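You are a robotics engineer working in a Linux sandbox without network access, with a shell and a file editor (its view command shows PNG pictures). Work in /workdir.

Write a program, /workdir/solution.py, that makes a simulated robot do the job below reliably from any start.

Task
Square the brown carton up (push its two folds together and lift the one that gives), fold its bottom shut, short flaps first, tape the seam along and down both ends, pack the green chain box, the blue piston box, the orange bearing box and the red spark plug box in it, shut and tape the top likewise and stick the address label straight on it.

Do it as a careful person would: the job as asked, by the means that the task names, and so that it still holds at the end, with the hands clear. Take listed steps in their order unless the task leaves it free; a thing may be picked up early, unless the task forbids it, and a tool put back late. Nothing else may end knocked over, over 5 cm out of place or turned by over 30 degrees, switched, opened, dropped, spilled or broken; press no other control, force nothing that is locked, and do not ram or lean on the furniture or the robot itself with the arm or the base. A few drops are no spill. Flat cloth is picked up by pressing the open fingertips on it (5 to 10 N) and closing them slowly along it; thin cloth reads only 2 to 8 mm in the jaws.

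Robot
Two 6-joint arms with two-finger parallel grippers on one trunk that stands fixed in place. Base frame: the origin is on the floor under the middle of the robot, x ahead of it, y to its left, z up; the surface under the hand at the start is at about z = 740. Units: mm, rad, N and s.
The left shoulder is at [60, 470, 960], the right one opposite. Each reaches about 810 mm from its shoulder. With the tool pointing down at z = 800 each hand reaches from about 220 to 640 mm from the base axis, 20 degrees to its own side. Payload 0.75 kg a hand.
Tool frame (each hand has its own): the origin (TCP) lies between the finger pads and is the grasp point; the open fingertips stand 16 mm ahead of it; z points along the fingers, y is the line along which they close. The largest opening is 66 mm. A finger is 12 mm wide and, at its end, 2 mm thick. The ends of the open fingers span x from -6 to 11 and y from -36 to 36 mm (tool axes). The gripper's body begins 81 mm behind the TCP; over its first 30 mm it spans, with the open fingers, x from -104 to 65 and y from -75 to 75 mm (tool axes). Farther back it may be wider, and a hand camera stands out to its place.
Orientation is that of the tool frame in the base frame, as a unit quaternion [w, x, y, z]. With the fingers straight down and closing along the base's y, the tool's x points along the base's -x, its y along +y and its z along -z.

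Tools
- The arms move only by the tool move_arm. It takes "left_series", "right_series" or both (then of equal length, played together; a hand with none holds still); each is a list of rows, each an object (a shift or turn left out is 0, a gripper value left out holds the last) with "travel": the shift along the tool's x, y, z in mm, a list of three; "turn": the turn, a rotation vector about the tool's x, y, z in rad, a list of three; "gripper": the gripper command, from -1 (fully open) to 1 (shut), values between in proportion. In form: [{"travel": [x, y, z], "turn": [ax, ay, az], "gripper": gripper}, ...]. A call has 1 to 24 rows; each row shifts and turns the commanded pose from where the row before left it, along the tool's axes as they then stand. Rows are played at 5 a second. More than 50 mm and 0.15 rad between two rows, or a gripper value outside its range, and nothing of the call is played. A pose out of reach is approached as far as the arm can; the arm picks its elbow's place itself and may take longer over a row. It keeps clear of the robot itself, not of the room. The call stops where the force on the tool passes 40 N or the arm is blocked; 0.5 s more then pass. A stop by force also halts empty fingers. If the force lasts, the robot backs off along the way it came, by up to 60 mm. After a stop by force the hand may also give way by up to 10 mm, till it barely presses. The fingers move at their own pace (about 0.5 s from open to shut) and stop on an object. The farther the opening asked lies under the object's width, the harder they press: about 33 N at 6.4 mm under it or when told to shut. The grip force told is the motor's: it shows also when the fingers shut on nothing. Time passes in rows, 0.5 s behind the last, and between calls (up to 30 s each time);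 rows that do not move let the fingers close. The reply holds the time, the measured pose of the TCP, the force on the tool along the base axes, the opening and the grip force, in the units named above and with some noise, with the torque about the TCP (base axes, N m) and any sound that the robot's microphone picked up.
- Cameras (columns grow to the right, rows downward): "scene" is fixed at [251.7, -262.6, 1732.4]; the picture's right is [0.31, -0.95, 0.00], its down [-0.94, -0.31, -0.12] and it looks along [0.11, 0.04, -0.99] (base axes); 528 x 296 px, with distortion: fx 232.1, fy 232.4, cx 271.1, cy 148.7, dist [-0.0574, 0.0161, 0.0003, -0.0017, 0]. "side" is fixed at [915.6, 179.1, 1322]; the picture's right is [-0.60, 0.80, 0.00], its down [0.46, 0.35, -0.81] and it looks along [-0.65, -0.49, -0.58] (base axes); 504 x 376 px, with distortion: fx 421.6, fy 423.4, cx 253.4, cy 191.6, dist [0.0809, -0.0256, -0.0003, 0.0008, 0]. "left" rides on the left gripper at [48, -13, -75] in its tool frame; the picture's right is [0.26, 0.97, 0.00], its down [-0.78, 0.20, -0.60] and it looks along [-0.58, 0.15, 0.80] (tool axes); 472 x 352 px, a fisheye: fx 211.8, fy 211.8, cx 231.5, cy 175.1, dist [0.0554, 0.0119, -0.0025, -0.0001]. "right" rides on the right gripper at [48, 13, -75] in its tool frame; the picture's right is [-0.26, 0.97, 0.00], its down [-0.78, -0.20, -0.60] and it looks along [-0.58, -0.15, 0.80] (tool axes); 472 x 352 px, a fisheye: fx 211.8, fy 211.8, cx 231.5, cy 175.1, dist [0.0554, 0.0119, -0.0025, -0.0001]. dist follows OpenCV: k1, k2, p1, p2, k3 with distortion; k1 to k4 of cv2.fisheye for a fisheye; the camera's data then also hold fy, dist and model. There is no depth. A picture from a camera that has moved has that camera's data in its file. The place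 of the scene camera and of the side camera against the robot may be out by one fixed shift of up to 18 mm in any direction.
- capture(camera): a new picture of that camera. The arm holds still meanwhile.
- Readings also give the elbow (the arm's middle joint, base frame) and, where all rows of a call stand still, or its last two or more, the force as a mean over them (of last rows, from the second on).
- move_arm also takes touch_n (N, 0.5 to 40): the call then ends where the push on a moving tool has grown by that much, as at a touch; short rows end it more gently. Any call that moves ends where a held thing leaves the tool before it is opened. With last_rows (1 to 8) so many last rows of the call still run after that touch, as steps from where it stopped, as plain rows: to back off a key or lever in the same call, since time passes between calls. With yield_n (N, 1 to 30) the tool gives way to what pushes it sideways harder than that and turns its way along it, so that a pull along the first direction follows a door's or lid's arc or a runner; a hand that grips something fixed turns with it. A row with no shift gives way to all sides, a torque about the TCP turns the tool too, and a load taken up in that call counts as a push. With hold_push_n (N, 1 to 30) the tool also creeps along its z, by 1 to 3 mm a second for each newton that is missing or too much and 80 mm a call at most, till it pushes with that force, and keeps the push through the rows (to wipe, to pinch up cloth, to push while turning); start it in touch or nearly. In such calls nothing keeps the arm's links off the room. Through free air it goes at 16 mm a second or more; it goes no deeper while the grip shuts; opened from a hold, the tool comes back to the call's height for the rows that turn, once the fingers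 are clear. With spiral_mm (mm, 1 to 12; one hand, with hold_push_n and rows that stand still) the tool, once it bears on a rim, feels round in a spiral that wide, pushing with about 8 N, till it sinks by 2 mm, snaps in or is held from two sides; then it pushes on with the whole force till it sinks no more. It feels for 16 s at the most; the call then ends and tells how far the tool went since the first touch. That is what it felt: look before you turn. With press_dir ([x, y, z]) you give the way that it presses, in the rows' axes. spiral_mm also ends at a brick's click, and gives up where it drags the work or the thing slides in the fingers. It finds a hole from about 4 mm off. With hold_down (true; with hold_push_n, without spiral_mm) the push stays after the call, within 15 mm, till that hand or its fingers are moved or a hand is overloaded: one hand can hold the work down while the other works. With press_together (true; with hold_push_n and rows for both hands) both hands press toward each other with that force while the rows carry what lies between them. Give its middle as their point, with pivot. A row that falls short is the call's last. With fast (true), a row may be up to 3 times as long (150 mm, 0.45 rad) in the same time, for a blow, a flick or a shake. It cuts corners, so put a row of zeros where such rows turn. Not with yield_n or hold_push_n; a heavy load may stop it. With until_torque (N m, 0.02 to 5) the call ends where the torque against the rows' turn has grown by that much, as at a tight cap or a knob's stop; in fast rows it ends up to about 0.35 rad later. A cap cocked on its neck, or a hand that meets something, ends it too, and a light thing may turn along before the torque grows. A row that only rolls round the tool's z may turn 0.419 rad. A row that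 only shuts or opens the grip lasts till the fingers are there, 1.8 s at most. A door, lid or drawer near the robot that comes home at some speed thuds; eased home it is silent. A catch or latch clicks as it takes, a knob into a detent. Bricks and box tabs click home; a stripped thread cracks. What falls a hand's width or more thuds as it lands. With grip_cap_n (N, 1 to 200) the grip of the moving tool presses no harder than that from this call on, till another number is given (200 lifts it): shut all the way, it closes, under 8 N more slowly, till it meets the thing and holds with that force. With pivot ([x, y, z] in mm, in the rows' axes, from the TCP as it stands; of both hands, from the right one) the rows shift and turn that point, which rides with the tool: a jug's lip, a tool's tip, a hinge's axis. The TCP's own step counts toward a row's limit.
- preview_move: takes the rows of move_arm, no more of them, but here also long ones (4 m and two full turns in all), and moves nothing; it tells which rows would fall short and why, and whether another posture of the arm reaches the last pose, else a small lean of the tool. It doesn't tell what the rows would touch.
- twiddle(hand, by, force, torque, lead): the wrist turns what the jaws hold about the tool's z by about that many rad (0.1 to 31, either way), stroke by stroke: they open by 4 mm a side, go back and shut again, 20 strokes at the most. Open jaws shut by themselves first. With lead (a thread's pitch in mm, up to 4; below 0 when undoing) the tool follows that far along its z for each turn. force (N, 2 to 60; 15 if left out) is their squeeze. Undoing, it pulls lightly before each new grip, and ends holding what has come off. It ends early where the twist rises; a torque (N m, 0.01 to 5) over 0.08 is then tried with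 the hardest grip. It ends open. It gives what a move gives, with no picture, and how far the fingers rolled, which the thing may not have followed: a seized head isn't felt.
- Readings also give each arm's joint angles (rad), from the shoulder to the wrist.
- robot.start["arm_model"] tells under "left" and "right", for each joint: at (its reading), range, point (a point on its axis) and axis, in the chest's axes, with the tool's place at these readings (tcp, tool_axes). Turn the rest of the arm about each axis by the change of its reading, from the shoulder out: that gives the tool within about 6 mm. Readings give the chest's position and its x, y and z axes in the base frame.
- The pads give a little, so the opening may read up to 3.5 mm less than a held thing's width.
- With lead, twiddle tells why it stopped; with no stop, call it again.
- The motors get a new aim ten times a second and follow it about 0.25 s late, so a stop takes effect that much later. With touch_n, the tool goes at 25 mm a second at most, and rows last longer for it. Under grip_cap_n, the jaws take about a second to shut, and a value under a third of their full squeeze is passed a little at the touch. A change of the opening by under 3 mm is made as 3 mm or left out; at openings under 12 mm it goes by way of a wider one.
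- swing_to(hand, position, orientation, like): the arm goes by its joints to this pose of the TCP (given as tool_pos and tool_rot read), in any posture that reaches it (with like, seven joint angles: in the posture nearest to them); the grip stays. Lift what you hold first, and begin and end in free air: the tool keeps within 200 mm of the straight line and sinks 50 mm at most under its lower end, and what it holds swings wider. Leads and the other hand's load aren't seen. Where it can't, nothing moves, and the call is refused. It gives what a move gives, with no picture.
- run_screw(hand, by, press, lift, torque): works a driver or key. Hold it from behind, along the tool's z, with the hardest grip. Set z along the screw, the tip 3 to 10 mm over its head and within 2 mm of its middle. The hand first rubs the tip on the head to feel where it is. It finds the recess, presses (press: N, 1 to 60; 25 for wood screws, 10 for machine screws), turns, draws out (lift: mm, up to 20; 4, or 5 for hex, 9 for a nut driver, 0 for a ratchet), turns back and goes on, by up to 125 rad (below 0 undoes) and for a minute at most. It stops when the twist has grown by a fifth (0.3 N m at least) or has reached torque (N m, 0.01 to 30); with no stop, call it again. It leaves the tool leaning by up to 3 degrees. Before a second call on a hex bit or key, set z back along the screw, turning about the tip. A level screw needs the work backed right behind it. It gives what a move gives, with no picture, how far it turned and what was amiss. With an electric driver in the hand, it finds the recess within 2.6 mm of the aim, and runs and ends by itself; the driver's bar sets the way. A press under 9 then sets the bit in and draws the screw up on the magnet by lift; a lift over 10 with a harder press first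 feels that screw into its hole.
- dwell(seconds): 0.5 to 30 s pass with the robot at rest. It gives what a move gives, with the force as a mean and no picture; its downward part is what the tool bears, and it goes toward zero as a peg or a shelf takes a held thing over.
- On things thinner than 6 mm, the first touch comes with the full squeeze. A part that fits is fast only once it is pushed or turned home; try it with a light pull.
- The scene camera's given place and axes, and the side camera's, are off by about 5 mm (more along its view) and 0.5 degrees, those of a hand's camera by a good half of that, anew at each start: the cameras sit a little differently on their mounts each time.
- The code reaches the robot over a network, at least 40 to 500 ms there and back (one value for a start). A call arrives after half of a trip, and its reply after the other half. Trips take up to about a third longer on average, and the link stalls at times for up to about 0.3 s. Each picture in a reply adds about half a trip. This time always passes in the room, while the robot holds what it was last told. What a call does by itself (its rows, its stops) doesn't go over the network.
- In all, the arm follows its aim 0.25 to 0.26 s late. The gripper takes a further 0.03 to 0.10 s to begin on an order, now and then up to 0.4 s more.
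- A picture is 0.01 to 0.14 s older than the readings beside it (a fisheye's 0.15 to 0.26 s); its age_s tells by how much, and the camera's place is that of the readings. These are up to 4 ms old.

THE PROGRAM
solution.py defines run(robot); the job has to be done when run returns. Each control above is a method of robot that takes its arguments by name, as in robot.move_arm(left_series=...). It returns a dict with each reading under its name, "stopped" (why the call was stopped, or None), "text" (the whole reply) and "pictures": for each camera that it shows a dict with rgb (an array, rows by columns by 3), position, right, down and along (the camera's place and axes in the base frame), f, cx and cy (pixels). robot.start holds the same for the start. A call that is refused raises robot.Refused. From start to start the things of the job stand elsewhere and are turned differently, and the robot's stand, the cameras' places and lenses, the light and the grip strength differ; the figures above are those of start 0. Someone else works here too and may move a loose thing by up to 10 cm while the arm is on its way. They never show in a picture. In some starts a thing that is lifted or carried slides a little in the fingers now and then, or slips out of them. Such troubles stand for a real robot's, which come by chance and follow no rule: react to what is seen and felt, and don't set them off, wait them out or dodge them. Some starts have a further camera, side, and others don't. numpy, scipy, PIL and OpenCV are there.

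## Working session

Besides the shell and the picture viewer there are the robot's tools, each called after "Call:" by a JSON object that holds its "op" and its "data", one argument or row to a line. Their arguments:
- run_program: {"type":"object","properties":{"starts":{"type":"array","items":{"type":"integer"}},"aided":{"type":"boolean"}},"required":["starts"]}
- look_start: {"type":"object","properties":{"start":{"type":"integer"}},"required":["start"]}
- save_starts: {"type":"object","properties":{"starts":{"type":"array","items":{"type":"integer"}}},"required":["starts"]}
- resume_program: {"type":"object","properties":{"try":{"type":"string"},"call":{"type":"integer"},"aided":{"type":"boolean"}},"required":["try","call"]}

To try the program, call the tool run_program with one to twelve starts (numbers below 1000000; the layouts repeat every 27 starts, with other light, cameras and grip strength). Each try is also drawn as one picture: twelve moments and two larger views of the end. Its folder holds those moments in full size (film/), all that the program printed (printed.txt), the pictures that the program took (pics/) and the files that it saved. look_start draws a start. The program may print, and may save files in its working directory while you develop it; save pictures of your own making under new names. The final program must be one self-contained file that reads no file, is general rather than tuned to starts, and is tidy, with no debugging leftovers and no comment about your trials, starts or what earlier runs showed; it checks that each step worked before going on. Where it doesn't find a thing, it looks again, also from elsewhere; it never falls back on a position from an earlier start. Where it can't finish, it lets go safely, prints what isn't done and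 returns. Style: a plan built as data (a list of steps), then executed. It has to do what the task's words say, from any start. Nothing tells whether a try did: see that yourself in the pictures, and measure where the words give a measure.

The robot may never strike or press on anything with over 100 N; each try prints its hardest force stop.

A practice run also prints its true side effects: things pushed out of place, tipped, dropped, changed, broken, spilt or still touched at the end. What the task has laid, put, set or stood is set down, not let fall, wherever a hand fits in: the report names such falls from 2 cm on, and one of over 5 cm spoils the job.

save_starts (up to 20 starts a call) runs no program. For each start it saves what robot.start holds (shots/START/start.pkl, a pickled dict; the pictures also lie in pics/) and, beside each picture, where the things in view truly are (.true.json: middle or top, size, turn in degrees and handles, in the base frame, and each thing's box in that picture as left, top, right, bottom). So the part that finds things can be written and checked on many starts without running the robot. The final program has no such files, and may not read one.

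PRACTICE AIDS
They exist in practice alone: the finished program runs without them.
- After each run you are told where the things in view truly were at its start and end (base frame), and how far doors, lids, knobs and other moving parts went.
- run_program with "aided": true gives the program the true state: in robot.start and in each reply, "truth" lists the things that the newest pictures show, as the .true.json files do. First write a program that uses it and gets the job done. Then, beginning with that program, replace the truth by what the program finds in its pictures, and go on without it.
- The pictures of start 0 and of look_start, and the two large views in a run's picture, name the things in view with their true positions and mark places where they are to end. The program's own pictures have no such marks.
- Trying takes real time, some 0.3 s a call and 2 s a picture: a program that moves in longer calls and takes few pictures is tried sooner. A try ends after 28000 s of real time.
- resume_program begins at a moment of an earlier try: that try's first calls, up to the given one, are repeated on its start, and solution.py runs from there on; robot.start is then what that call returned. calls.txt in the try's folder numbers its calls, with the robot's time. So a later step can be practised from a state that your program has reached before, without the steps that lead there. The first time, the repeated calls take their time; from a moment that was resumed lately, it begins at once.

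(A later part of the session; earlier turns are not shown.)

```bash
cd /workdir; cat dev/src/6_room.py dev/src/8_plan.py dev/harness.py dev/dry2.py
```

```text
# ---------------------------------------------------------------- getting about in the room

FIXTURES = [solid(pose(), (-100, -900, 0), (1100, 900, TABLE)), solid(pose(), (-400, -700, 0), (170, 700, 835))]
REACH = norm(UPPER_ARM) + FOREARM


def overlook(x, y, z, toward, tilt):
    """A tool pose whose camera looks in a level direction, the fingers tilted that way from the vertical."""
    return pose((x, y, z), axes(leaning(heading(toward), -tilt), x=-heading(toward)))


def back(T, distance):
    return shift(T, -distance * T[:3, 2])


def ease(arm, way, solids, opening=None, load=None):
    """The least room that an arm has to spare along a way, in mm. The fingers may touch things."""
    least, last = 99.0, None
    for aim in as_aims(way):
        q = arm.solve(aim.pose)
        if q is None or (last is not None and np.abs(q - last).max() > 1.7):
            return -99.0
        reserve = REACH - norm(back(aim.pose, HAND)[:3, 3] - arm.shoulder)
        strain = np.abs(arm.yielding(q, 0, aim.push)[2, 0]) if aim.push.any() else 0
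        room = gaps(arm.balls(q, opening, load)[TIPS:], solids).min()
        least, last = min(least, reserve, 150 * arm.slack(q), room, 1000 * (0.145 - strain)), q
        if least < -20:
            break
    return least


def best(options, rate, enough=12, what="move"):
    """The first option that is rated high enough, else the best one, if that will do at all."""
    rated = []
    for option in options:
        rated.append((rate(option), option))
        if rated[-1][0] >= enough:
            return option
    rating, option = max(rated, key=lambda pair: pair[0], default=(-99, None))
    if rating < 0:
        raise Trouble("there is no room or reach to " + what)
    return option


def spaced(arm, corners):
    """Joint angles along a chain of straight legs, one for each row, slowing down at the end."""
    path = corners[:1]
    for a, b in zip(corners, corners[1:]):
        far, turn = apart(arm.forward(a), arm.forward(b))
        rows = int(max(np.abs(b - a).max() / 0.13, far / 38, turn / 0.125)) + 1
        path += [a + (b - a) * k for k in np.arange(1, rows + 1) / rows]
    return path[:-1] + [path[-2] + (path[-1] - path[-2]) * k for k in (0.6, 0.9, 1)]


def routes(arm, q, solids):
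    """Ways to the joint angles q that keep off the solids, with the arm's balls along them; short ones first."""
    def detours(start):
        T = arm.forward(start)
        home = unit((arm.shoulder - T[:3, 3]) * [1, 1, 0])
        offsets = [60 * Z, -60 * T[:3, 2], 130 * Z + 30 * home, 60 * Z + 120 * home, 220 * Z + 110 * home]
        vias = [arm.solve(shift(T, offset)) for offset in offsets]
        return [[]] + [[via] for via in vias if via is not None and np.abs(via - start).max() < 1.5]

    def length(corners):
        return sum(np.abs(b - a) @ [3, 3, 2, 1, 1, 0.5] + 0.2 for a, b in zip(corners, corners[1:]))

    rest = arm.solve(overlook(330, -330 * arm.side, 1090, 0, 0))
    plans = [[arm.aim, *out, *middle, *into, q]
             for out, middle, into in product(detours(arm.aim), ([], [rest]), detours(q))]
    margin = np.minimum(np.minimum(gaps(arm.balls(arm.aim), solids), gaps(arm.balls(q), solids)), 28) - 3
    for corners in sorted(plans, key=length):
        path = spaced(arm, corners)
        balls = np.array([arm.balls(step) for step in path])
        if (gaps(balls, solids) >= margin).all():
            yield path, balls


def timed(found, waits):
    """The arms' routes brought to one length, each after its wait."""
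    length = max(waits[arm] + len(path) for arm, (path, _) in found.items())
    rows = {arm: (np.arange(length) - waits[arm]).clip(0, len(path) - 1) for arm, (path, _) in found.items()}
    return {arm: ([path[i] for i in rows[arm]], balls[rows[arm]]) for arm, (path, balls) in found.items()}


def passage(rig, goals, solids):
    """Paths for the arms to their goals that keep off the solids and off each other; None if there are none."""
    ends = [[arm.balls(q) for q in (arm.aim, goals.get(arm, arm.aim))] for arm in rig.arms]
    margin = min(clearance(ends[0][0], ends[1][0]), max(clearance(ends[0][1], ends[1][1]), 8), 28) - 3
    makers = [routes(arm, goals[arm], solids) if arm in goals else iter([([arm.aim], arm.balls(arm.aim)[None])])
              for arm in rig.arms]
    known, tried = [[], []], set()
    for count in (1, 2, 5, 14):
        for found, maker in zip(known, makers):
            found += islice(maker, count - len(found))
        for i, j in sorted(set(product(*(range(len(found)) for found in known))) - tried, key=sum):
            tried.add((i, j))
            found = {rig.left: known[0][i], rig.right: known[1][j]}
            for first in [None, *(rig.arms if len(goals) > 1 else ())]:
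                waits = {arm: len(found[first][0]) if first and arm is not first else 0 for arm in rig.arms}
                both = timed(found, waits)
                if all(clearance(a, b) >= margin for a, b in zip(both[rig.left][1], both[rig.right][1])):
                    return {arm: [(q, NONE) for q in both[arm][0][1:]] for arm in goals}
    return None


def viewpoints(arm, point, distance, toward=None):
    """Tool poses from which the hand's camera sees a point well, the handiest first."""
    home = bearing(arm.shoulder - point) if toward is None else toward
    options = []
    for tilt, swing, roll in product((15, 28, 40, 52), (0, -35, 35), range(0, 360, 45)):
        R = axes(leaning(heading(home + swing), tilt), x=heading(home + roll))
        T = pose(point - R @ [-20, 0, distance], R)
        q = arm.solve(T)
        if q is not None:
            options.append((abs(tilt - 28) / 10 + abs(swing) / 35 + np.abs(q - arm.aim)[3:].sum(), T))
    return [T for _, T in sorted(options, key=lambda option: option[0])]


SURVEY = [((380, 300, 1000, 0, -20), (380, -420, 1010, 0, -20)),
          ((400, 130, 980, 50, -15), (420, -300, 980, -60, -15)),
          ((320, 20, 980, -55, 0), (330, -450, 960, 20, 15)),
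          ((300, 150, 990, -20, -15), (300, -230, 990, 20, -15)),
          ((350, 330, 970, -70, 10), (320, -60, 970, 55, 0)),
          ((460, 200, 990, -130, -5), (460, -220, 990, 130, -5))]


class Bench:
    """The robot, and what it knows of the things on the table."""

    def __init__(self, robot):
        self.rig = Rig(robot)
        self.left, self.right = self.arms = self.rig.arms
        self.move, self.slide, self.grip = self.rig.move, self.rig.slide, self.rig.grip
        self.gun, self.label, self.flat, self.leaflet = tape_gun(), address_label(), flat_carton(), poster()
        self.boxes = {name: small_box(name, *size) for name, size in BOXES.items()}
        self.loose = [self.gun, self.label, self.flat, *self.boxes.values()]
        self.carton = self.edge = self.spots = self.station = None
        self.held = {}

    def things(self, *but):
        """The solids of the things that lie on the table."""
        things = [t for t in (*self.loose, self.leaflet) if t.pose is not None and t not in (*but, *self.held.values())]
        return [part for thing in things for part in thing.solids()]

    def solids(self, *but):
        carton = self.carton.solids() if self.carton and self.carton not in but else []
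        return FIXTURES + self.things(*but) + carton

    def travel(self, poses, opening=None):
        """Brings the tools to these poses through free air."""
        goals = {arm: arm.solve(as_aims(T)[0].pose) for arm, T in poses.items()}
        if any(q is None for q in goals.values()):
            raise Trouble("a pose is out of reach")
        grips = {} if opening is None else dict.fromkeys(poses, opening)
        for arm in grips:
            arm.opening = opening
        for arm, other in (self.arms, self.arms[::-1]):
            if other not in goals and other not in self.busy and clearance(
                    arm.balls(goals[arm]), other.balls(other.aim)) < 60:
                goals[other] = other.solve(self.resting(other))
        paths = passage(self.rig, goals, self.solids())
        if paths is None:
            raise Trouble("there is no free way for the arm")
        self.rig.play(paths, grips)
        for arm in paths:
            if not arm.load.weight:
                arm.learn()

    @property
    def busy(self):
        """The arms that hold something, or press on something."""
        return [arm for arm in self.arms if arm in self.held or arm.push.any()]

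    def resting(self, arm):
        return overlook(320, -330 * arm.side, 1040, 0, 0)

    def rest(self, *arms):
        self.travel({arm: self.resting(arm) for arm in arms}, OPEN)

    def observe(self, point, arms, distance=170, toward=None):
        """Pictures of a point, one from each of these hands."""
        poses, solids = {}, self.solids()
        for arm in arms:
            other = self.rig.other(arm)
            busy = other in poses or other in self.busy
            beside = other.balls(other.solve(poses[other]) if other in poses else other.aim)

            def rate(T):
                room = min(ease(arm, T, solids, OPEN), gaps(arm.balls(arm.solve(T), OPEN), solids).min() - 15)
                return min(room, clearance(arm.balls(arm.solve(T), OPEN), beside) - 25) if busy else room
            options = (T for far in (0, 70, 150) for T in viewpoints(arm, point, distance + far, toward))
            poses[arm] = best(options, rate, what="look")
        self.travel(poses, OPEN)
        return [self.rig.look(arm) for arm in arms]

    def sweep(self, rise=0):
        """Pictures of the whole table."""
        views = []
        for pair in SURVEY:
            self.travel({arm: shift(overlook(*entry), rise * Z) for arm, entry in zip(self.arms, pair)}, OPEN)
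            views += [self.rig.look(arm) for arm in self.arms]
        return views

    def taken(self, thing):
        """The solids of the other things, where this one cannot be."""
        return self.solids(thing, self.flat)[len(FIXTURES):]

    def search(self, thing):
        """Finds a thing that is not where it was: from two sides near there, then all over the table."""
        arm = min(self.arms, key=lambda a: norm(a.shoulder - thing.place))
        home = bearing(arm.shoulder - thing.place)
        views = [view for turn in (-50, 50) for view in self.observe(thing.place, [arm], 230, home + turn)]
        if not thing.find(views, 170, self.taken(thing)):
            if not thing.find(self.sweep(40), taken=self.taken(thing)):
                raise Trouble("the %s is not to be seen" % thing.name)

    def confirm(self, thing, views):
        """Finds a thing anew in fresh pictures; tells whether it still lies where it was thought to."""
        old = thing.pose
        if not thing.find(views, 15, self.taken(thing)):
            self.search(thing)
            return False
        return norm(thing.place - old[:3, 3]) < 12

    def locate(self, cartons, reach=20, turn=6, arms=None):
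        """Looks at the carton, and takes the one among these that fits the pictures best."""
        self.carton = cartons[len(cartons) // 2]
        middle = np.mean([hinge[:3, 3] for hinge in self.carton.hinges()], 0)
        views = self.observe(middle, arms or self.arms[::-1], 190)
        self.carton, contrast = likeliest(views, cartons, reach, turn)
        return views


# ---------------------------------------------------------------- the plan

Step = namedtuple("Step", "what action arguments", defaults=[()])


def closing(side):
    return [Step("fold the %s short flaps" % side, fold_short_flaps),
            Step("fold the %s long flaps" % side, fold_long_flaps),
            Step("take the tape gun for the " + side, take_gun),
            Step("tape the %s seam" % side, tape_seam),
            Step("put the tape gun back after the " + side, return_gun)]


PLAN = [Step("find the things", survey),
        Step("clear a place to work", clear_station),
        Step("bring the flat carton within reach", position_carton),
        Step("square the carton up", square_up),
        Step("stand it on its top flaps", stand_up),
        Step("bend it past square", overfold_walls),
        Step("carry it to the work place", carry_to_station),
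        Step("spread the bottom long flaps", spread_long_flaps),
        *closing("bottom"),
        Step("turn the carton upright", turn_over),
        Step("spread the top long flaps", spread_long_flaps),
        Step("push the carton aside", push_carton, [(-25, -150, 0)]),
        Step("pack the orange bearing box", pack, ["orange bearing box", [0], 43, 13, 8]),
        Step("pack the blue piston box", pack, ["blue piston box", [180], -14, -6, 8]),
        Step("pack the green chain box", pack, ["green chain box", [90, 270], -3, 0, 50]),
        Step("pack the red spark plug box", pack, ["red spark plug box", [90, 270], -2, 0, 72]),
        Step("push the carton back", push_carton, [(0, 0, 0)]),
        *closing("top"),
        Step("stick the address label on", stick_label),
        Step("take the hands clear", clear_hands)]


def run(robot):
    bench = Bench(robot)
    for step in PLAN:
        step.action(bench, *step.arguments)


# ================= development harness =================
import pickle, time, traceback, os
class Spy:
    def __init__(s, robot):
        s.robot=robot; s.start=robot.start; s.Refused=robot.Refused; s.n=0; s.pics=[]; s.truth={}; s.fresh={}; s.clock=robot.start.get('clock',0)
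        s.f=open('log.txt','w'); s.t0=time.time(); s.rig=None; s.rec=[]; s.see(robot.start); s.last=robot.start
    def see(s,r):
        t=r.get('truth')
        if t:
            t=t['things'] if isinstance(t,dict) else t
            s.fresh={x['name']:x for x in t}; s.truth.update(s.fresh)
    def log(s,*a): print(*[np.round(x,1) if isinstance(x,(np.ndarray,float)) else x for x in a],file=s.f,flush=True)
    def capture(s,camera):
        r=s.robot.capture(camera=camera); s.n+=1; s.see(r)
        s.pics.append(dict(cam=camera,name='#%d'%s.n,pic=r['pictures'][camera],q={a.name:a.reading.copy() for a in s.rig.arms},w={a.name:a.width for a in s.rig.arms},truth=dict(s.fresh),n=s.n))
        return r
    def __getattr__(s,k):
        def call(**kw):
            r=getattr(s.robot,k)(**kw); s.n+=1; s.clock=r.get('clock',s.clock); s.last=r; return r
        return call
    def report(s,arms):
        r=s.last; extra=[l for l in r['text'].split('\n') if not any(k in l for k in ['_tool_','_wrist_force','_ft_torque','_grip_width','_finger_force','_joint angles','_elbow','chest ','clock','joints allow','_mean force','stops so far'])]
        o=['%s %s e%s%s w%.1f'%(a.name[0].upper(),apply(a.at,16*Z).round().astype(int),a.miss.round().astype(int),' p%s'%a.push.round().astype(int) if a.push.any() else '',a.width) for a in arms]
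        s.rec+=[(a.name,a.order.copy(),a.reading.copy(),a.sense.copy(),a.push.copy(),a.aim-a.zero,s.n) for a in arms]
        s.log('#%d %.0fs'%(s.n,s.clock),*o,*[e[:160] for e in extra])
    def dump(s,**kw): pickle.dump(dict(pics=s.pics,rec=s.rec,**kw),open('dump.pkl','wb'))
_send=Rig.send
def _spied(self,tracks,grips):
    try: _send(self,tracks,grips)
    finally: self.robot.report(list(tracks))
Rig.send=_spied
"""kinematic dry run of the whole plan on the 27 layouts"""
import glob,sys,time,util,traceback,pickle
for f in sorted(glob.glob('/workdir/dev/src/*.py')): exec(compile(open(f).read(),f,'exec'))
np.set_printoptions(suppress=True,precision=1,linewidth=200)
LAY=pickle.load(open('/workdir/dev/lay.pkl','rb'))
class R: pass
S={}
def send(self,tracks,grips):
    b=S['b']; S['rows']+=len(next(iter(tracks.values())))-1+4
    n=len(next(iter(tracks.values())))
    for i in range(1,n):
        B={a:a.balls(tracks[a][i][0] if a in tracks else a.aim) for a in self.arms}
        c=clearance(*B.values())
        if c<S['arms'][0]: S['arms']=(c,S['step'])
        for a in tracks:
            nl=len(a.load.balls); body=B[a][TIPS:len(B[a])-nl]
            g=gaps(body,FIXTURES+b.things(b.flat)).min()
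            if g<S['room'][0]: S['room']=(g,S['step'],a.name)
            r=REACH-norm(back(a.forward(tracks[a][i][0]),HAND)[:3,3]-a.shoulder); r=min(r,150*a.slack(tracks[a][i][0]),150*a.slack(tracks[a][i][3]))
            S['res'][S['step']+a.name[0]]=min(r,S['res'].get(S['step']+a.name[0],99))
    for a,t in tracks.items():
        a.aim,a.sense,a.push,a.order,a.command=t[-1]; a.reading=a.aim.copy()
        if a in grips:
            a.width=grips[a]
            if grips[a]==0:
                a.width=22 if 'gun' in S['step'] else 2.5
                for x in b.boxes.values():
                    if x in b.loose and norm(x.place-a.at[:3,3])<45: a.width=width_of(x)
    self.sounds.append('rip')
Rig.send=send; Rig.look=lambda s,a:None; Arm.learn=lambda s:None
Thing.find=lambda s,*a,**k:True
likeliest=lambda v,c,r,t:(c[len(c)//2],1)
settle_flat=lambda v,T:T
def survey(b):
    b.sweep(); L=S['L']
    for t in b.loose+[b.leaflet]: t.pose=L[t.name]
    b.edge=L['edge']; x=max(385,b.edge+100); b.station=on_table(x,-110+0.3*(x-385),150)
    g=level_grid((max(b.edge+40,230),620),(-340,360),TABLE,20); b.spots=g[g[...,1]<max(190,b.label.place[1]+70)]
    if len(sys.argv)>2: b.station=eval(sys.argv[2])
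_relay=relay
def relay(b,box,*a):
    p=box.place; _relay(b,box,*a); S['notes'].append('%s:%s>%s'%(S['step'][:4],box.name[0],box.place[:2].round().astype(int)))
def one(n):
    r=R(); r.start=util.load(n); b=Bench(r); S.update(b=b,L=LAY[n],rows=0,arms=(99,''),room=(99,'',''),res={},notes=[]); t=time.time()
    for st in PLAN:
        S['step']=st.what; f=b.flat.pose
        try: (survey if st is PLAN[0] else st.action)(b,*st.arguments)
        except Trouble as e:
            S['notes'].append('FAIL %s: %s @%s'%(st.what,e,[x.line[:60] for x in traceback.extract_tb(e.__traceback__)][1:-1])); break
        if st.action is position_carton: S['notes'].append('flat %s %.0f>%s %.0f'%(f[:2,3].round(),bearing(f[:3,0]),b.flat.place[:2].round(),b.flat.turn))
    print(n,'e%d'%b.edge,'%ds/%.0fs'%(S['rows']/5,time.time()-t),'arms %.0f %s'%S['arms'],'| room %.0f %s %s'%S['room'],'|',{k:int(v) for k,v in S['res'].items() if v<8},*S['notes'],flush=True)
if __name__=='__main__':
    from multiprocessing import Pool
    Pool(2).map(one,eval(sys.argv[1]),1)
```

```bash
cd /workdir; sed -n 1,320p dev/src/7_steps.py
```

```text
# ---------------------------------------------------------------- steps: finding things and handling boxes

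def require(condition, complaint):
    if not condition:
        raise Trouble(complaint)


def level(T):
    """The pose on the table that lies under this one."""
    return on_table(*T[:2, 3], bearing(T[:3, 0]))


def survey(bench):
    """Calibrates both arms on pictures of the table, and finds everything on it."""
    views = bench.sweep()
    for arm in bench.arms:
        learn_camera(arm, views)
    calibration = Calibration(bench.arms, views)
    calibration.refine((12, 6, 3, 1.5))
    for thing in bench.loose:
        thing.find(views, taken=bench.taken(thing))
    calibration.refine((3, 2, 1.5, 1), [thing.solids()[0] for thing in bench.loose[1:] if thing.pose is not None])
    for arm in bench.arms:
        arm.aim = arm.reading + arm.zero
    bench.edge = table_edge(views)
    bench.spots = table_spots(views, bench.edge)
    if not bench.leaflet.find(views):
        bench.leaflet.pose = on_table(bench.edge + 390, -140, 0)
    lost = [t for t in bench.loose if t.pose is None or not t.find(views, 15, bench.taken(t))]
    if lost:
        views = bench.sweep(50)
        for thing in lost:
            require(thing.find(views, taken=bench.taken(thing)), "the %s is not to be seen" % thing.name)
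    x = max(385, bench.edge + 100)
    bench.station = on_table(x, -110 + 0.3 * (x - 385), 150)


def approach(bench, arm, thing, hold, distance):
    """Brings the open hand before a thing and makes sure of its place. hold() is the tool's pose in its frame."""
    for _ in range(4):
        grasp = hold()
        bench.travel({arm: back(thing.pose @ grasp, distance)}, OPEN)
        if bench.confirm(thing, [bench.rig.look(arm)]):
            return grasp
    raise Trouble("the %s does not stay in its place" % thing.name)


def holds(box, tilt, offset=0):
    """The ways to take a box from above, in its frame; its middle lies by the offset along the tool's x."""
    height = box.parts[0][1][2]
    for turn, sense in product(range(0, 360, box.period), (1, -1) if tilt else (1,)):
        toward = heading(turn)
        yield tip((max(5, height - 26) + tilt / 10) * Z - offset * toward, leaning(toward, tilt), x=sense * toward)


def width_of(box):
    return 2 * box.parts[0][1][1]


def jaws_for(box):
    return min(OPEN, width_of(box) + 22)


def room_to_take(bench, arm, box, T, distance=105):
    """How much room an arm has to take a box, or to leave it, with its tool at T."""
    room = ease(arm, [back(T, distance), T], bench.solids(box), jaws_for(box), Load())
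    if room < 0:
        return room
    fingers = gaps(arm.balls(arm.solve(T), jaws_for(box))[:TIPS], bench.solids(box)[1:]).min()
    return min(room, 3 * fingers + 6)


def pick(bench, arm, box, hold):
    """Takes a box off the table, and returns the tool's pose in its frame."""
    grasp = approach(bench, arm, box, hold, 105)
    T = box.pose @ grasp
    bench.move({arm: back(T, 45)}, {arm: jaws_for(box)}, step=20, settle=0)
    bench.move({arm: T}, step=9)
    bench.grip({arm: 0})
    require(abs(arm.width - width_of(box)) < 5, "the hand did not get the " + box.name)
    bench.held[arm], arm.load = box, Load(filling(box.solids(inverse(grasp)), 14))
    rise = arm.miss[2]
    bench.slide({arm: 45 * Z - 15 * T[:3, 2]})
    require(abs(arm.width - width_of(box)) < 5, "the %s slipped out of the hand" % box.name)
    return shift(grasp, np.clip(rise, -3, 6) * Z)


def release(bench, arm, opening):
    bench.grip({arm: opening})
    arm.load = Load()
    bench.held.pop(arm, None)


def relay(bench, box, near, suits):
    """Moves a box, with whichever hand can, to the spot nearest to a point where it suits."""
    def plan(takes):
        takes = [(arm, hold) for arm, hold in takes if box in bench.held.values()
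                 or room_to_take(bench, arm, box, box.pose @ hold) > 4]
        spots = bench.spots[gaps(np.pad(bench.spots + 15 * Z, ((0, 0), (0, 1))), bench.solids(box)[1:])
                            > box.parts[0][1][0] + 18]
        for spot in spots[np.argsort(norm(spots - near))]:
            for (arm, hold), swing in product(takes, (0, -30, 30, -70, 70)):
                lean = bearing(-hold[:3, 2] if hold[2, 2] > -0.99 else hold[:3, 0])
                place = on_table(*spot[:2], bearing(arm.shoulder - spot) + swing - lean)
                if room_to_take(bench, arm, box, place @ hold, 70) > 10 and suits(place):
                    return arm, hold, place
        raise Trouble("there is no place for the " + box.name)

    options = [(arm, hold) for tilt in (0, 20, 32, 42) for arm in bench.arms for hold in holds(box, tilt)]
    arm = plan(options)[0]
    hold = pick(bench, arm, box, lambda: plan([option for option in options if option[0] is arm])[1])
    place = plan([(arm, hold)])[2]
    bench.travel({arm: shift(place @ hold, 45 * Z)})
    bench.move({arm: place @ hold}, step=9)
    require(abs(arm.width - width_of(box)) < 5, "the %s slipped out of the hand" % box.name)
    box.pose = level(arm.at @ inverse(hold))
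    release(bench, arm, jaws_for(box))
    bench.move({arm: back(arm.goal, 70)}, step=18, settle=0)


def first_stand(bench):
    """Where the carton is stood up: the frame at the left end of its front wall."""
    return on_table(bench.station[0, 3] - 60, bench.station[1, 3] + 65, -90)


def clear_station(bench):
    """Moves boxes aside that lie where the carton is to be squared up or to stand."""
    zones = [solid(bench.station, (-LONG / 2, -SHORT / 2, -50), (LONG / 2, SHORT / 2, 99)),
             solid(first_stand(bench), (0, 0, -50), (310, SHORT, 99))]

    def room(box, T):
        return gaps(filling(box.solids(T), 8), zones).min()
    boxes = list(bench.boxes.values())
    course = (drag_course(bench, [box for box in boxes if room(box, box.pose) < 15], 1200)
              or drag_course(bench, boxes))
    require(course, "there is no place to square the carton up")
    in_way = [box for box in boxes if room(box, box.pose) < 15 or workable(
        bench, course[-1], [other for other in boxes if other is not box]) < 8]
    zones += [bench.flat.solids(T)[0] for T in course] + [solid(course[-1], (-225, -45, -50), (-100, 45, 99))]
    for box in sorted(in_way, key=lambda box: -box.place[1]):
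        relay(bench, box, box.place + 40 * Y, lambda T: room(box, T) > 25)


# ---------------------------------------------------------------- steps: squaring the carton up

def at_fold(flat, side, x, z, tilt, force=0, down=0):
    """Open fingertips against a fold of the flat carton; side is 1 for the fold that gives and -1 for the other."""
    outward = side * flat[:3, 0]
    T = tip(apply(flat, (x, 0, z)), leaning(outward, tilt), x=outward)
    return Aim(shift(T, 4 * T[:3, 0]), -force * outward - down * Z)


def squeezing(flat, sinks=(0, 0)):
    """The legs of both hands' ways that push the folds together and lift the one that gives."""
    def leg(z, tilt, x, height, force):
        return at_fold(flat, -1, -100, z + sinks[0], tilt, force), at_fold(flat, 1, x, height + sinks[1], 20, force)

    def arc(angle, tilt, force):
        return leg(2 + tilt / 12, tilt, 100 + 140 * cos(angle), 140 * sin(angle) - 4, force)
    return [[leg(3, 20, 240, 8, 0)], [leg(3, 20, 240, 8, 20)], [leg(3, 20, 240, 21, 20), leg(3, 20, 237, 40, 20)],
            [arc(22, 20, 18), arc(30, 20, 15), arc(40, 20, 12)],
            [arc(50, 32, 7), arc(60, 45, 5), arc(75, 45, 5), arc(90, 45, 5)],
            [leg(6, 45, 150, 135, 0), leg(6, 45, 190, 135, 0)]]


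def hooking(flat, shear=43):
    """The right hand's way under the upper bottom flap of the lying carton, and on up with it."""
    def hand(y, z, slope):
        T = pose((140 * cos(shear) + 5, y, z), axes(Y * cos(slope) - Z * sin(slope), x=X))
        return flat @ T
    top = 140 * sin(shear) + 2
    hook = [hand(-166, top + 36, 42), hand(-166, top + 2, 42), hand(-130, top + 2, 42)]
    return hook, [hand(-100, top + 40, 42), hand(-76, top + 66, 42)], [hand(-44, 262, 42), hand(-10, 272, 90)]


def workable(bench, flat, but=()):
    """The least room that the hands have for squaring the carton and standing it up, if it lies so."""
    middle, near = apply(flat, (70, 0, 0))[0], apply(flat, [(-110, 0, 0), (250, 0, 0)])[:, 0].min()
    if min(middle - 60, near - 42) < bench.edge:
        return -99
    solids, legs = bench.solids(bench.flat, *but), sum(squeezing(flat), [])
    rates = [lambda: ease(bench.left, [legs[0][0], legs[1][0], legs[-1][0]], solids, OPEN),
             lambda: ease(bench.right, [legs[i][1] for i in (0, 1, 3, 10)], solids, OPEN),
             lambda: ease(bench.right, sum(hooking(flat), []), solids, OPEN) + 4,
             lambda: gaps(filling(bench.flat.solids(flat), 20), solids[1:]).min() + 4,
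             lambda: min(gaps(arm.balls(arm.solve(aim.pose), OPEN)[:TIPS], solids[1:]).min() - 6
                         for arm, aim in zip(bench.arms, legs[0]))]
    least = 99
    for rate in rates:
        least = min(least, rate())
        if least < 0:
            break
    return least


def drag_course(bench, but=(), patience=4000):
    """The poses through which the flat carton is best dragged to where it can be worked on, if any."""
    start, outline = bench.flat.pose, filling(bench.flat.solids(pose()), 20)
    outline = outline[(np.abs(outline[:, :2] - (70, 0)) > (160, 110)).any(1)]
    middle, solids = apply(start, (70, 0, 0)), bench.solids(bench.flat, *but)[1:]
    queue, done = [(0, (0, 0, 0), 0, [])], set()
    while queue and len(done) < patience:
        cost, node, _, course = heapq.heappop(queue)
        if node in done:
            continue
        done.add(node)
        T = shift(about(middle, rz(8 * node[2])) @ start, (20 * node[0], 20 * node[1], 0))
        if workable(bench, T, but) > 10:
            return course + [T]
        cost += 8 * max(0, 8 - gaps(moved(T, outline), solids).min())
        for step in set(product((-1, 0, 1), repeat=3)):
            following = tuple(np.add(node, step))
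            if following not in done:
                entry = cost + 20 * norm(np.array(step)), following, len(done), course + [T]
                heapq.heappush(queue, entry)
    return []


def find_flat(bench):
    views = bench.observe(apply(bench.flat.pose, (70, 0, 0)), bench.arms[::-1], 200)
    if not bench.flat.find(views, 130):
        bench.search(bench.flat)


def position_carton(bench):
    """Drags the flat carton under two fingertips until both hands can get at its folds."""
    arm, flat = bench.right, bench.flat
    for _ in range(5):
        find_flat(bench)
        if workable(bench, flat.pose) > 3:
            return
        course, solids = drag_course(bench), bench.solids(flat)
        require(course, "there is no place to square the carton up")
        presses = [tip((100, 0, 8), leaning(toward, tilt), x=sense * toward)
                   for tilt in (0, 15, 30) for toward in (X, -Y, -X, Y) for sense in (1, -1)]
        press = best(presses, lambda P: ease(arm, [T @ P for T in course], solids, OPEN), what="drag the carton")
        bench.travel({arm: shift(course[0] @ press, 35 * Z)}, OPEN)
        bench.move({arm: [course[0] @ press, Aim(course[0] @ press, -8 * Z)]})
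        bench.move({arm: [Aim(T @ press, -8 * Z) for T in course]}, step=9, turn=0.06)
        flat.pose = level(arm.at @ inverse(press))
        bench.slide({arm: 50 * Z})
    raise Trouble("the carton did not come to lie within reach")


def square_up(bench):
    """Pushes the two folds together and lifts the one that gives."""
    flat = bench.flat.pose

    def beside(z, down=0):
        return {arm: at_fold(flat, side, 70 + side * 182, z, 20, down=down) for arm, side in zip(bench.arms, (-1, 1))}
    bench.travel(beside(40), OPEN)
    bench.move(beside(0, 4), step=8)
    sinks = [np.clip(arm.miss[2], -7, 7) for arm in bench.arms]
    for number, leg in enumerate(squeezing(flat, sinks)):
        bench.move(dict(zip(bench.arms, map(list, zip(*leg)))), step=5 if number < 3 else 9)
        if number == 3:
            require(abs(bench.right.miss @ flat[:3, 0]) < 25, "the fold did not give")
    bench.slide({bench.left: 60 * Z - 40 * flat[:3, 0], bench.right: 50 * Z + 30 * flat[:3, 0]}, step=20, settle=0)
    bench.loose.remove(bench.flat)
    bench.locate([lying(flat, shear) for shear in (31, 37, 43, 49, 55)])


def stand_up(bench):
    """Lifts the lying carton by a bottom flap and stands it on its top flaps."""
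    arm, carton = bench.right, bench.carton
    flat = carton.pose @ inverse(lying(pose(), carton.shear).pose)
    hook, rise, lift = hooking(flat, carton.shear)
    bench.travel({arm: shift(hook[0], 30 * Z), bench.left: bench.resting(bench.left)}, OPEN)
    bench.move({arm: hook + rise}, step=13)
    bench.grip({arm: 0})
    bench.move({arm: lift[0]}, step=16)
    require(1 < arm.width < 5, "the hand did not get the flap")
    across = SHORT * heading(carton.shear)
    T = first_stand(bench) @ pose((LONG / 2 + 4, 0, 222) + across, axes(-Z, x=X))
    bench.move({arm: [lift[1], shift(T, 50 * Z), shift(T, 15 * Z)]}, step=20)
    bench.move({arm: shift(T, -4 * Z)}, step=6)
    require(1 < arm.width < 5, "the flap slipped out of the hand")
    bench.grip({arm: 40})
    bench.slide({arm: 70 * Z}, step=18, settle=0)
    standing = Carton(first_stand(bench) @ pose(LONG / 2 * X + across / 2))
    bench.locate(standing.varied(shear=(33, 38, 43, 48, 53)), 28)


def overfold_walls(bench):
    """Holds the long flaps, and bends the carton past square so that its creases stay square."""
    left, right = bench.arms
    carton = bench.carton
    corner = carton.pose @ pose(-LONG / 2 * X - SHORT / 2 * heading(carton.shear))

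    def hands(shear, rise):
        points = [(45, 0, 0), (LONG - 45, 0, 0) + SHORT * heading(shear)]
        return {arm: corner @ pose(point + (224 + rise) * Z, axes(leaning(side * X, 35), x=-side * X))
                for arm, point, side in zip(bench.arms, np.array(points), (-1, 1))}

    def course(*stages):
        return {arm: [hands(*stage)[arm] for stage in stages] for arm in bench.arms}
    bench.travel(hands(carton.shear, 60), 44)
    bench.move(hands(carton.shear, 0))
    bench.grip({left: 0, right: 0})
    require(all(1 < arm.width < 6 for arm in bench.arms), "the hands did not get the flaps")
    bench.move(course((carton.shear, 32), *[(shear, 32) for shear in (60, 75, 90, 105, 120, 135, 151)]), step=18)
    require(all(1 < arm.width < 6 for arm in bench.arms), "a flap slipped out of the hand")
    bench.move(course(*[(shear, 32) for shear in (140, 125, 110, 90)], (90, 0)), step=16)
    bench.grip({left: 30, right: 30})
    bench.slide({left: 55 * Z, right: 55 * Z}, step=18, settle=0)
    square = Carton(corner @ pose((LONG / 2, SHORT / 2, 0)))
    bench.locate(square.varied(shear=(66, 76, 84, 90, 96)))
    require(bench.carton.shear > 70, "the carton sprang back")


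def carry_to_station(bench):
    arm, carton = bench.right, bench.carton
    target = replace(carton, pose=bench.station @ pose(R=rz(180)))

    def course(sense):
        grasp = pose(51 * Z, axes(-Z, x=sense * X))
        start, end = carton.hinges()[0] @ grasp, target.hinges()[0] @ grasp
        return [shift(start, 60 * Z), start] + [shift(between(start, end, k), 20 * Z) for k in (0, 0.5, 1)] + [end]
    way = best([course(-1), course(1)], lambda way: ease(arm, way, bench.solids(carton)))
    bench.travel({arm: way[0], bench.left: bench.resting(bench.left)}, 40)
```

```bash
cd /workdir; sed -n 320,620p dev/src/7_steps.py
```

```text
    bench.travel({arm: way[0], bench.left: bench.resting(bench.left)}, 40)
    bench.move({arm: way[1]})
    bench.grip({arm: 0})
    require(1 < arm.width < 6, "the hand did not get the flap")
    bench.move({arm: way[2:]}, step=14)
    bench.grip({arm: 30})
    bench.slide({arm: 65 * Z}, step=18, settle=0)
    bench.locate(replace(carton, pose=bench.station).varied(shear=(80, 85, 90)))


# ---------------------------------------------------------------- steps: folding flaps

# A stroke is a list of legs. A leg's rows give: the flap's angle, the fingertips' distance from the hinge and
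# from the flap's outer face, the tilts of the left and the right hand, and the force on the flap.
SPREADING = [[(0, 100, -40, 42, 20, 0)],
             [(0, 50, -36, 40, 20, 0), (-20, 52, -18, 38, 20, -3), (-40, 52, -8, 32, 20, -5),
              (-60, 52, -4, 30, 20, -7), (-78, 52, -2, 30, 20, -7)],
             [(-60, 52, -4, 30, 20, 0), (-40, 52, -8, 32, 20, 0), (-20, 55, -22, 38, 20, 0), (0, 100, -20, 42, 20, 0)]]
TUCKING = [[(0, 100, 35, 25, -15, 0)],
           [(0, 58, 35, 25, -8, 0), (0, 58, 10, 25, 0, 0), (25, 56, 8, 25, 0, 4), (50, 54, 6, 22, 0, 4),
            (75, 50, 4, 20, 0, 6), (100, 46, 2, 15, 0, 6), (120, 46, 2, 12, 0, 6), (140, 48, 2, 10, 0, 6),
            (158, 48, 2, 8, 0, 6)],
           [(140, 48, 6, 10, 0, 0), (120, 46, 6, 12, 0, 0), (100, 46, 6, 15, 0, 0), (75, 50, 8, 20, 0, 0),
            (20, 110, 0, 25, -5, 0)]]
SHUTTING = [[(-45, 110, 5, 42, 30, 0)],
            [(-62, 85, 5, 40, 30, 0), (-62, 70, 0, 40, 30, 0), (-30, 56, 10, 40, 30, 3), (0, 56, 8, 40, 30, 3),
             (25, 56, 8, 40, 30, 6), (50, 56, 6, 40, 30, 6), (70, 56, 4, 40, 30, 9), (90, 54, 3, 40, 30, 9)],
            [(60, 50, 8, 40, 30, 0), (30, 56, 25, 40, 30, 0), (0, 100, 25, 40, 30, 0)]]


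def stroke(bench, legs, long):
    """Folds two opposite flaps at once, one with each hand, so that their forces cancel."""
    hinges = bench.carton.hinges()[0 if long else 1::2]

    def ways(leg):
        aims = {}
        for number, (arm, hinge) in enumerate(zip(bench.arms, hinges)):
            toward = rz(32 if long and arm is bench.left else 0) @ -hinge[:3, 1]
            flaps = [(hinge @ pose(R=rx(-row[0])), row) for row in leg]
            aims[arm] = [Aim(tip(apply(flap, (0, -row[2], row[1])), leaning(toward, row[3 + number]), x=-toward),
                             row[5] * flap[:3, 1]) for flap, row in flaps]
        return aims
    bench.travel(ways(legs[0]), 0 if long else 60)
    bench.move(ways(legs[1]), step=11)
    misses = [norm(arm.miss) for arm in bench.arms]
    bench.move(ways(legs[2]), step=16, settle=0)
    return max(misses)


def spread_long_flaps(bench):
    stroke(bench, SPREADING, long=True)
    bench.locate(bench.carton.varied(long=(-5, -25, -40, -48, -56)))
    require(bench.carton.long < -20, "the long flaps did not stay open")


def fold_short_flaps(bench):
    stroke(bench, TUCKING, long=False)
    bench.locate(replace(bench.carton, shear=88).varied(short=(20, 60, 80, 90, 100)))
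    require(bench.carton.short > 70, "the short flaps did not stay down")


def fold_long_flaps(bench):
    stroke(bench, SHUTTING, long=True)
    bench.locate(replace(bench.carton, shear=90).varied(long=(10, 35, 45, 52, 60)))
    require(bench.carton.long > 30, "the long flaps did not fold over")


# ---------------------------------------------------------------- steps: taping

GUN_GRASP = pose((-52, -18, 29), axes(-Z, x=X))
GUN_HANGING = pose((-65.4, -20.3, 25.3), ry(-57) @ axes(-Z, x=X))  # the tool, once the handle rests on the palm
ROLLER = np.array([141.5, -50.5, 29])

# The roller's course: its place along the seam and over the rim, the gun's slope, and the push along and upward.
FAR_END = [[(-150, 10, 10, 0, 0)], [(-135, -55, -12, 0, 0), (-116, -55, -12, 0, 0), (-116, -55, -12, 8, 0)],
           [(-114, -40, -12, 8, 0), (-114, 6, -12, 8, 0)], [(-112, 24, -12, 5, 0)], [(-95, 20, -10, 3, -6)],
           [(-40, 18, 0, 3, -6), (30, 18, 0, 3, -6)]]
SEAM = [(60, 18, 25, 0, -5), (72, 18, 50, 0, -5), (80, 18, 72, 0, -5)]
NEAR_END = [[(104, 18, 72, 0, -4), (120, 14, 74, 0, 0)], [(116, 8, 74, -4, 0)], [(114, 8, 74, -9, 0)],
            [(114, -24, 74, -9, 0)]]
CUTTING = [[(114, -28, 55, -4, 0), (116, -35, 35, -4, 0), (130, -40, 25, 0, 0)],
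           [(170, -30, 25, 0, 0), (185, 70, 20, 0, 0)]]


def take_gun(bench):
    arm, gun = bench.right, bench.gun
    T = gun.pose @ approach(bench, arm, gun, lambda: GUN_GRASP, 130)
    bench.move({arm: [back(T, 50), gun.pose @ GUN_GRASP]}, step=14)
    bench.grip({arm: 0})
    require(17 < arm.width < 26, "the hand did not get the tape gun")
    held = inverse(GUN_HANGING)
    bench.held[arm] = gun
    arm.load = Load(filling(gun.solids(held)), 3.5, apply(held, (20, -5, 29)), apply(held, ROLLER))
    bench.slide({arm: 280 * Z}, step=15, settle=3)
    require(17 < arm.width < 26, "the tape gun slipped out of the hand")


def rolling(carton, rows):
    """The right hand's aims for rows of the roller's course."""
    aims = []
    for x, z, slope, along, upward in rows:
        handle = Z * cos(slope) + carton.along * sin(slope)
        R = axes(carton.across, x=-handle)
        aims.append(Aim(pose(carton.point(x, -8, z) - R @ ROLLER, R) @ GUN_HANGING, along * carton.along + upward * Z))
    return aims


def tape_seam(bench):
    """Runs the tape up the far end, along the seam and down the near end, while the left hand holds the carton."""
    left, right = bench.arms
    carton = bench.carton

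    def on_seam(x, z, force=0):
        return Aim(tip(carton.point(x, 0, z), leaning(carton.along, 42), x=-carton.along), -force * Z)

    def aside(y, z, force=0):
        toward = rz(25) @ -carton.across
        return Aim(tip(carton.point(-30, y, z), leaning(toward, 50), x=-toward), -force * Z)
    bench.travel({left: on_seam(70, 90)}, OPEN)
    bench.move({left: [on_seam(70, 50), on_seam(70, 25, 10)]}, step=10, settle=0)
    bench.move({left: on_seam(70, 8, 18)}, {left: 50}, step=6)
    require(left.miss[2] < 12, "the long flaps did not go down")
    bench.carton = carton = replace(carton, long=90, short=90)
    bench.travel({right: rolling(carton, FAR_END[0])})
    bench.rig.sounds.clear()
    for leg in FAR_END[1:]:
        bench.move({right: rolling(carton, leg)}, step=8)
    require("rip" in bench.rig.sounds, "the tape did not take")
    bench.move({left: on_seam(85, 35)}, step=10, settle=0)
    bench.slide({left: 20 * carton.along - 120 * carton.across}, grips={left: 0}, step=25, settle=0)
    bench.travel({left: aside(-100, 56)}, 0)
    bench.move({left: [aside(-50, 30), aside(-50, 6), aside(-50, 6, 15)]})
    bench.move({right: rolling(carton, SEAM)}, step=8)
    for leg in NEAR_END:
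        bench.move({right: rolling(carton, leg)}, step=8)
    bench.rig.sounds.clear()
    for leg in CUTTING:
        bench.move({right: rolling(carton, leg)}, step=12)
    bench.move({left: aside(-85, 60)}, step=15, settle=0)
    bench.rest(left)


def return_gun(bench):
    arm, gun = bench.right, bench.gun

    def lowering(k):
        return shift(gun.pose @ about((140, 0, 0), ry(35 * (1 - k))) @ between(GUN_HANGING, GUN_GRASP, k), 3 * k * Z)
    bench.travel({arm: shift(lowering(0), 110 * Z)})
    bench.move({arm: lowering(0)}, step=15)
    arm.load = Load()
    bench.move({arm: [lowering(k) for k in (0.25, 0.5, 0.75, 1)]})
    release(bench, arm, OPEN)
    bench.slide({arm: 130 * Z}, step=22)
    home = gun.pose
    bench.confirm(gun, [bench.rig.look(arm)])
    far, turn = apart(home, gun.pose)
    require(far < 35 and turn < 0.35, "the tape gun does not lie where it was")


# ---------------------------------------------------------------- steps: turning over, packing and labelling

def turn_over(bench):
    """Clamps the carton between a fingertip and two, lifts it and rolls it upright about the clamp."""
    left, right = bench.arms
    start = shift(bench.carton.pose, 106 * Z)
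    high, end = shift(bench.station, 185 * Z) @ pose(R=rz(20)), shift(bench.station, 68 * Z)

    def hands(frame, roll, force=0, gap=0):
        across, toward = frame[:3, 1], heading(90)
        pivot = tip(apply(frame, (0, -74 - gap, 0)), leaning(toward, 55), x=toward)
        Q, slope = ry(-roll), 30 * cos(roll)
        roller = frame @ tip((0, 74 + gap, 0), Q @ (-Y * cos(slope) - Z * sin(slope)), y=Q @ X)
        return Aim(pivot, force * across), Aim(roller, -force * across)

    def go(*stages, **manner):
        bench.move(dict(zip(bench.arms, map(list, zip(*[hands(*stage) for stage in stages])))), **manner)

    def clamped():
        span = apply(right.at, 16 * Z) - apply(left.at, 16 * Z)
        return abs(norm(span) - 148) < 14
    first = hands(shift(start, 15 * Z), 0, gap=45)
    left.opening = 0
    bench.travel({left: first[0]}, 0)
    bench.travel({right: first[1]}, 60)
    go((start, 0, 0, 20), (start, 0), (start, 0, 10), step=10, settle=2)
    go((shift(start, 60 * Z), 0, 10), (high, 0, 10), step=10)
    require(clamped(), "the hands did not get the carton between them")
    go(*[(high, roll, 10) for roll in range(15, 181, 15)], step=10)
    require(clamped(), "the carton slipped out from between the hands")
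    go((shift(end, 50 * Z), 180, 10), (end, 180, 10), step=10)
    go((end, 180, 0), (shift(end, 10 * Z), 180, 0, 40), step=12, settle=0)
    bench.locate(Carton(bench.station, rim=ON_BOTTOM).varied(shear=(86, 90, 94)), 25, 8)


def push_carton(bench, offset):
    """Pushes the open carton, from inside, to stand at an offset from the station."""
    arm = bench.right
    for _ in range(3):
        carton, target = bench.carton, shift(bench.station, offset)
        if norm(carton.pose[:3, 3] - target[:3, 3]) < 14 and apart(carton.pose, target)[1] < 0.12:
            return
        side = np.sign((target[:3, 3] - carton.pose[:3, 3]) @ carton.across)

        def course(sense):
            def hand(T, y, z):
                return T @ tip((0, side * y, z), leaning(-side * Y, 6), x=sense * Y)
            return [hand(carton.pose, 57, 175), hand(carton.pose, 57, 78), hand(carton.pose, 66, 78),
                    hand(target, 66, 78), hand(target, 57, 78), hand(target, 57, 175)]
        way = best([course(side), course(-side)], lambda way: ease(arm, way, bench.solids(carton), OPEN))
        bench.travel({arm: way[0]}, OPEN)
        bench.move({arm: way[1:3]}, step=14, settle=0)
        bench.move({arm: way[3:5]}, step=9)
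        bench.move({arm: way[5]}, step=20, settle=0)
        bench.locate([replace(carton, pose=target)], 25, 8)
    raise Trouble("the carton did not go where it was pushed")


def pack(bench, name, turns, x, offset, floor):
    """Sets a box into the carton, its middle at x, with the tool's x axis at one of these turns."""
    arm, box = bench.right, bench.boxes[name]

    def taking(T):
        options = list(holds(box, 0, offset))
        rates = [room_to_take(bench, arm, box, T @ hold) for hold in options]
        near = [abs(wrap(bearing((T @ hold)[:3, 0]) - bearing(arm.shoulder - T[:3, 3]))) for hold in options]
        return max(zip(rates, options, near), key=lambda option: min(option[0], 12) - option[2] / 100)[:2]

    def hold():
        room, grasp = taking(box.pose)
        require(room > 0, "the %s has come to lie out of reach" % name)
        return grasp
    if taking(box.pose)[0] < 8:
        relay(bench, box, bench.station[:3, 3] + 60 * Y, lambda T: taking(T)[0] > 14)
    height = pick(bench, arm, box, hold)[2, 3]
    carton = bench.carton
    options = [carton.pose @ pose((x, 0, floor + height + 3) - offset * heading(turn), axes(-Z, x=heading(turn)))
               for turn in turns]
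    T = min((T for T in options if arm.solve(T) is not None), key=lambda T: np.abs(arm.solve(T) - arm.aim).sum())
    above = pose((*T[:2, 3], TABLE + 185 + height), T[:3, :3])
    bench.travel({arm: above})
    bench.move({arm: T})
    require(abs(arm.width - width_of(box)) < 5, "the %s slipped out of the hand" % name)
    require(arm.miss[2] < 10, "the %s did not go down into its place" % name)
    release(bench, arm, width_of(box) + 10)
    bench.loose.remove(box)
    bench.move({arm: shift(above, -15 * Z)}, step=16, settle=0)


def stick_label(bench):
    """Draws the label off its feeder with the left hand and lays it on the carton, where the right presses it on."""
    left, right = bench.arms
    label = bench.label
    bench.locate([bench.carton], 25, 8)
    carton = bench.carton

    def pinch(slope, sense):
        return pose((-52, 0, 77), axes(X * cos(slope) - Z * sin(slope), y=sense * Z))

    def laying(sense, x, z):
        return pose(carton.point(x, 0, z), axes(-carton.along * cos(20) - Z * sin(20), y=sense * Z))

    def dab(x, z, force=0):
        return Aim(tip(carton.point(x, 0, z), leaning(-carton.along, 15), x=carton.along), -force * Z)

    def room(sense):
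        T = label.pose @ pinch(30, sense)
        return min(ease(left, [back(T, 90), T], bench.solids(label), 24),
                   ease(left, [laying(sense, 50, 80), laying(sense, 50, 12)], bench.solids(carton), 0))
    sense = best((1, -1), room, what="take the label")
    grasp = approach(bench, left, label, lambda: pinch(30, sense), 90)
    T, inward = label.pose @ grasp, label.pose[:3, 0]
    bench.move({left: shift(T, 3 * Z - 50 * inward)}, {left: 24}, step=15)
    bench.move({left: T}, step=10)
    bench.grip({left: 0})
    bench.move({left: [shift(T, 15 * Z - 30 * inward), shift(T, 75 * Z - 90 * inward), shift(T, 150 * Z - 90 * inward)]},
               step=8)
    bench.travel({left: laying(sense, 50, 86)})
    bench.move({left: laying(sense, 50, 12)}, step=8)
    bench.travel({right: dab(-35, 56)}, 45)
    bench.move({right: [dab(-35, 6), dab(-35, 6, 8)]}, step=10, settle=3)
    bench.grip({left: 12})
    bench.move({left: laying(sense, 90, 18)}, step=6, settle=0)
    bench.slide({left: 40 * carton.along + 80 * Z}, step=20, settle=0)
    bench.rest(left)
    for x in (-50, -15, 10, 30, 48):
        bench.move({right: [shift(right.goal, 14 * Z), dab(x, 20), dab(x, 6, 8)]}, step=10, settle=2)
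    bench.slide({right: 60 * Z}, step=20, settle=0)


def clear_hands(bench):
    bench.rest(*bench.arms)
```

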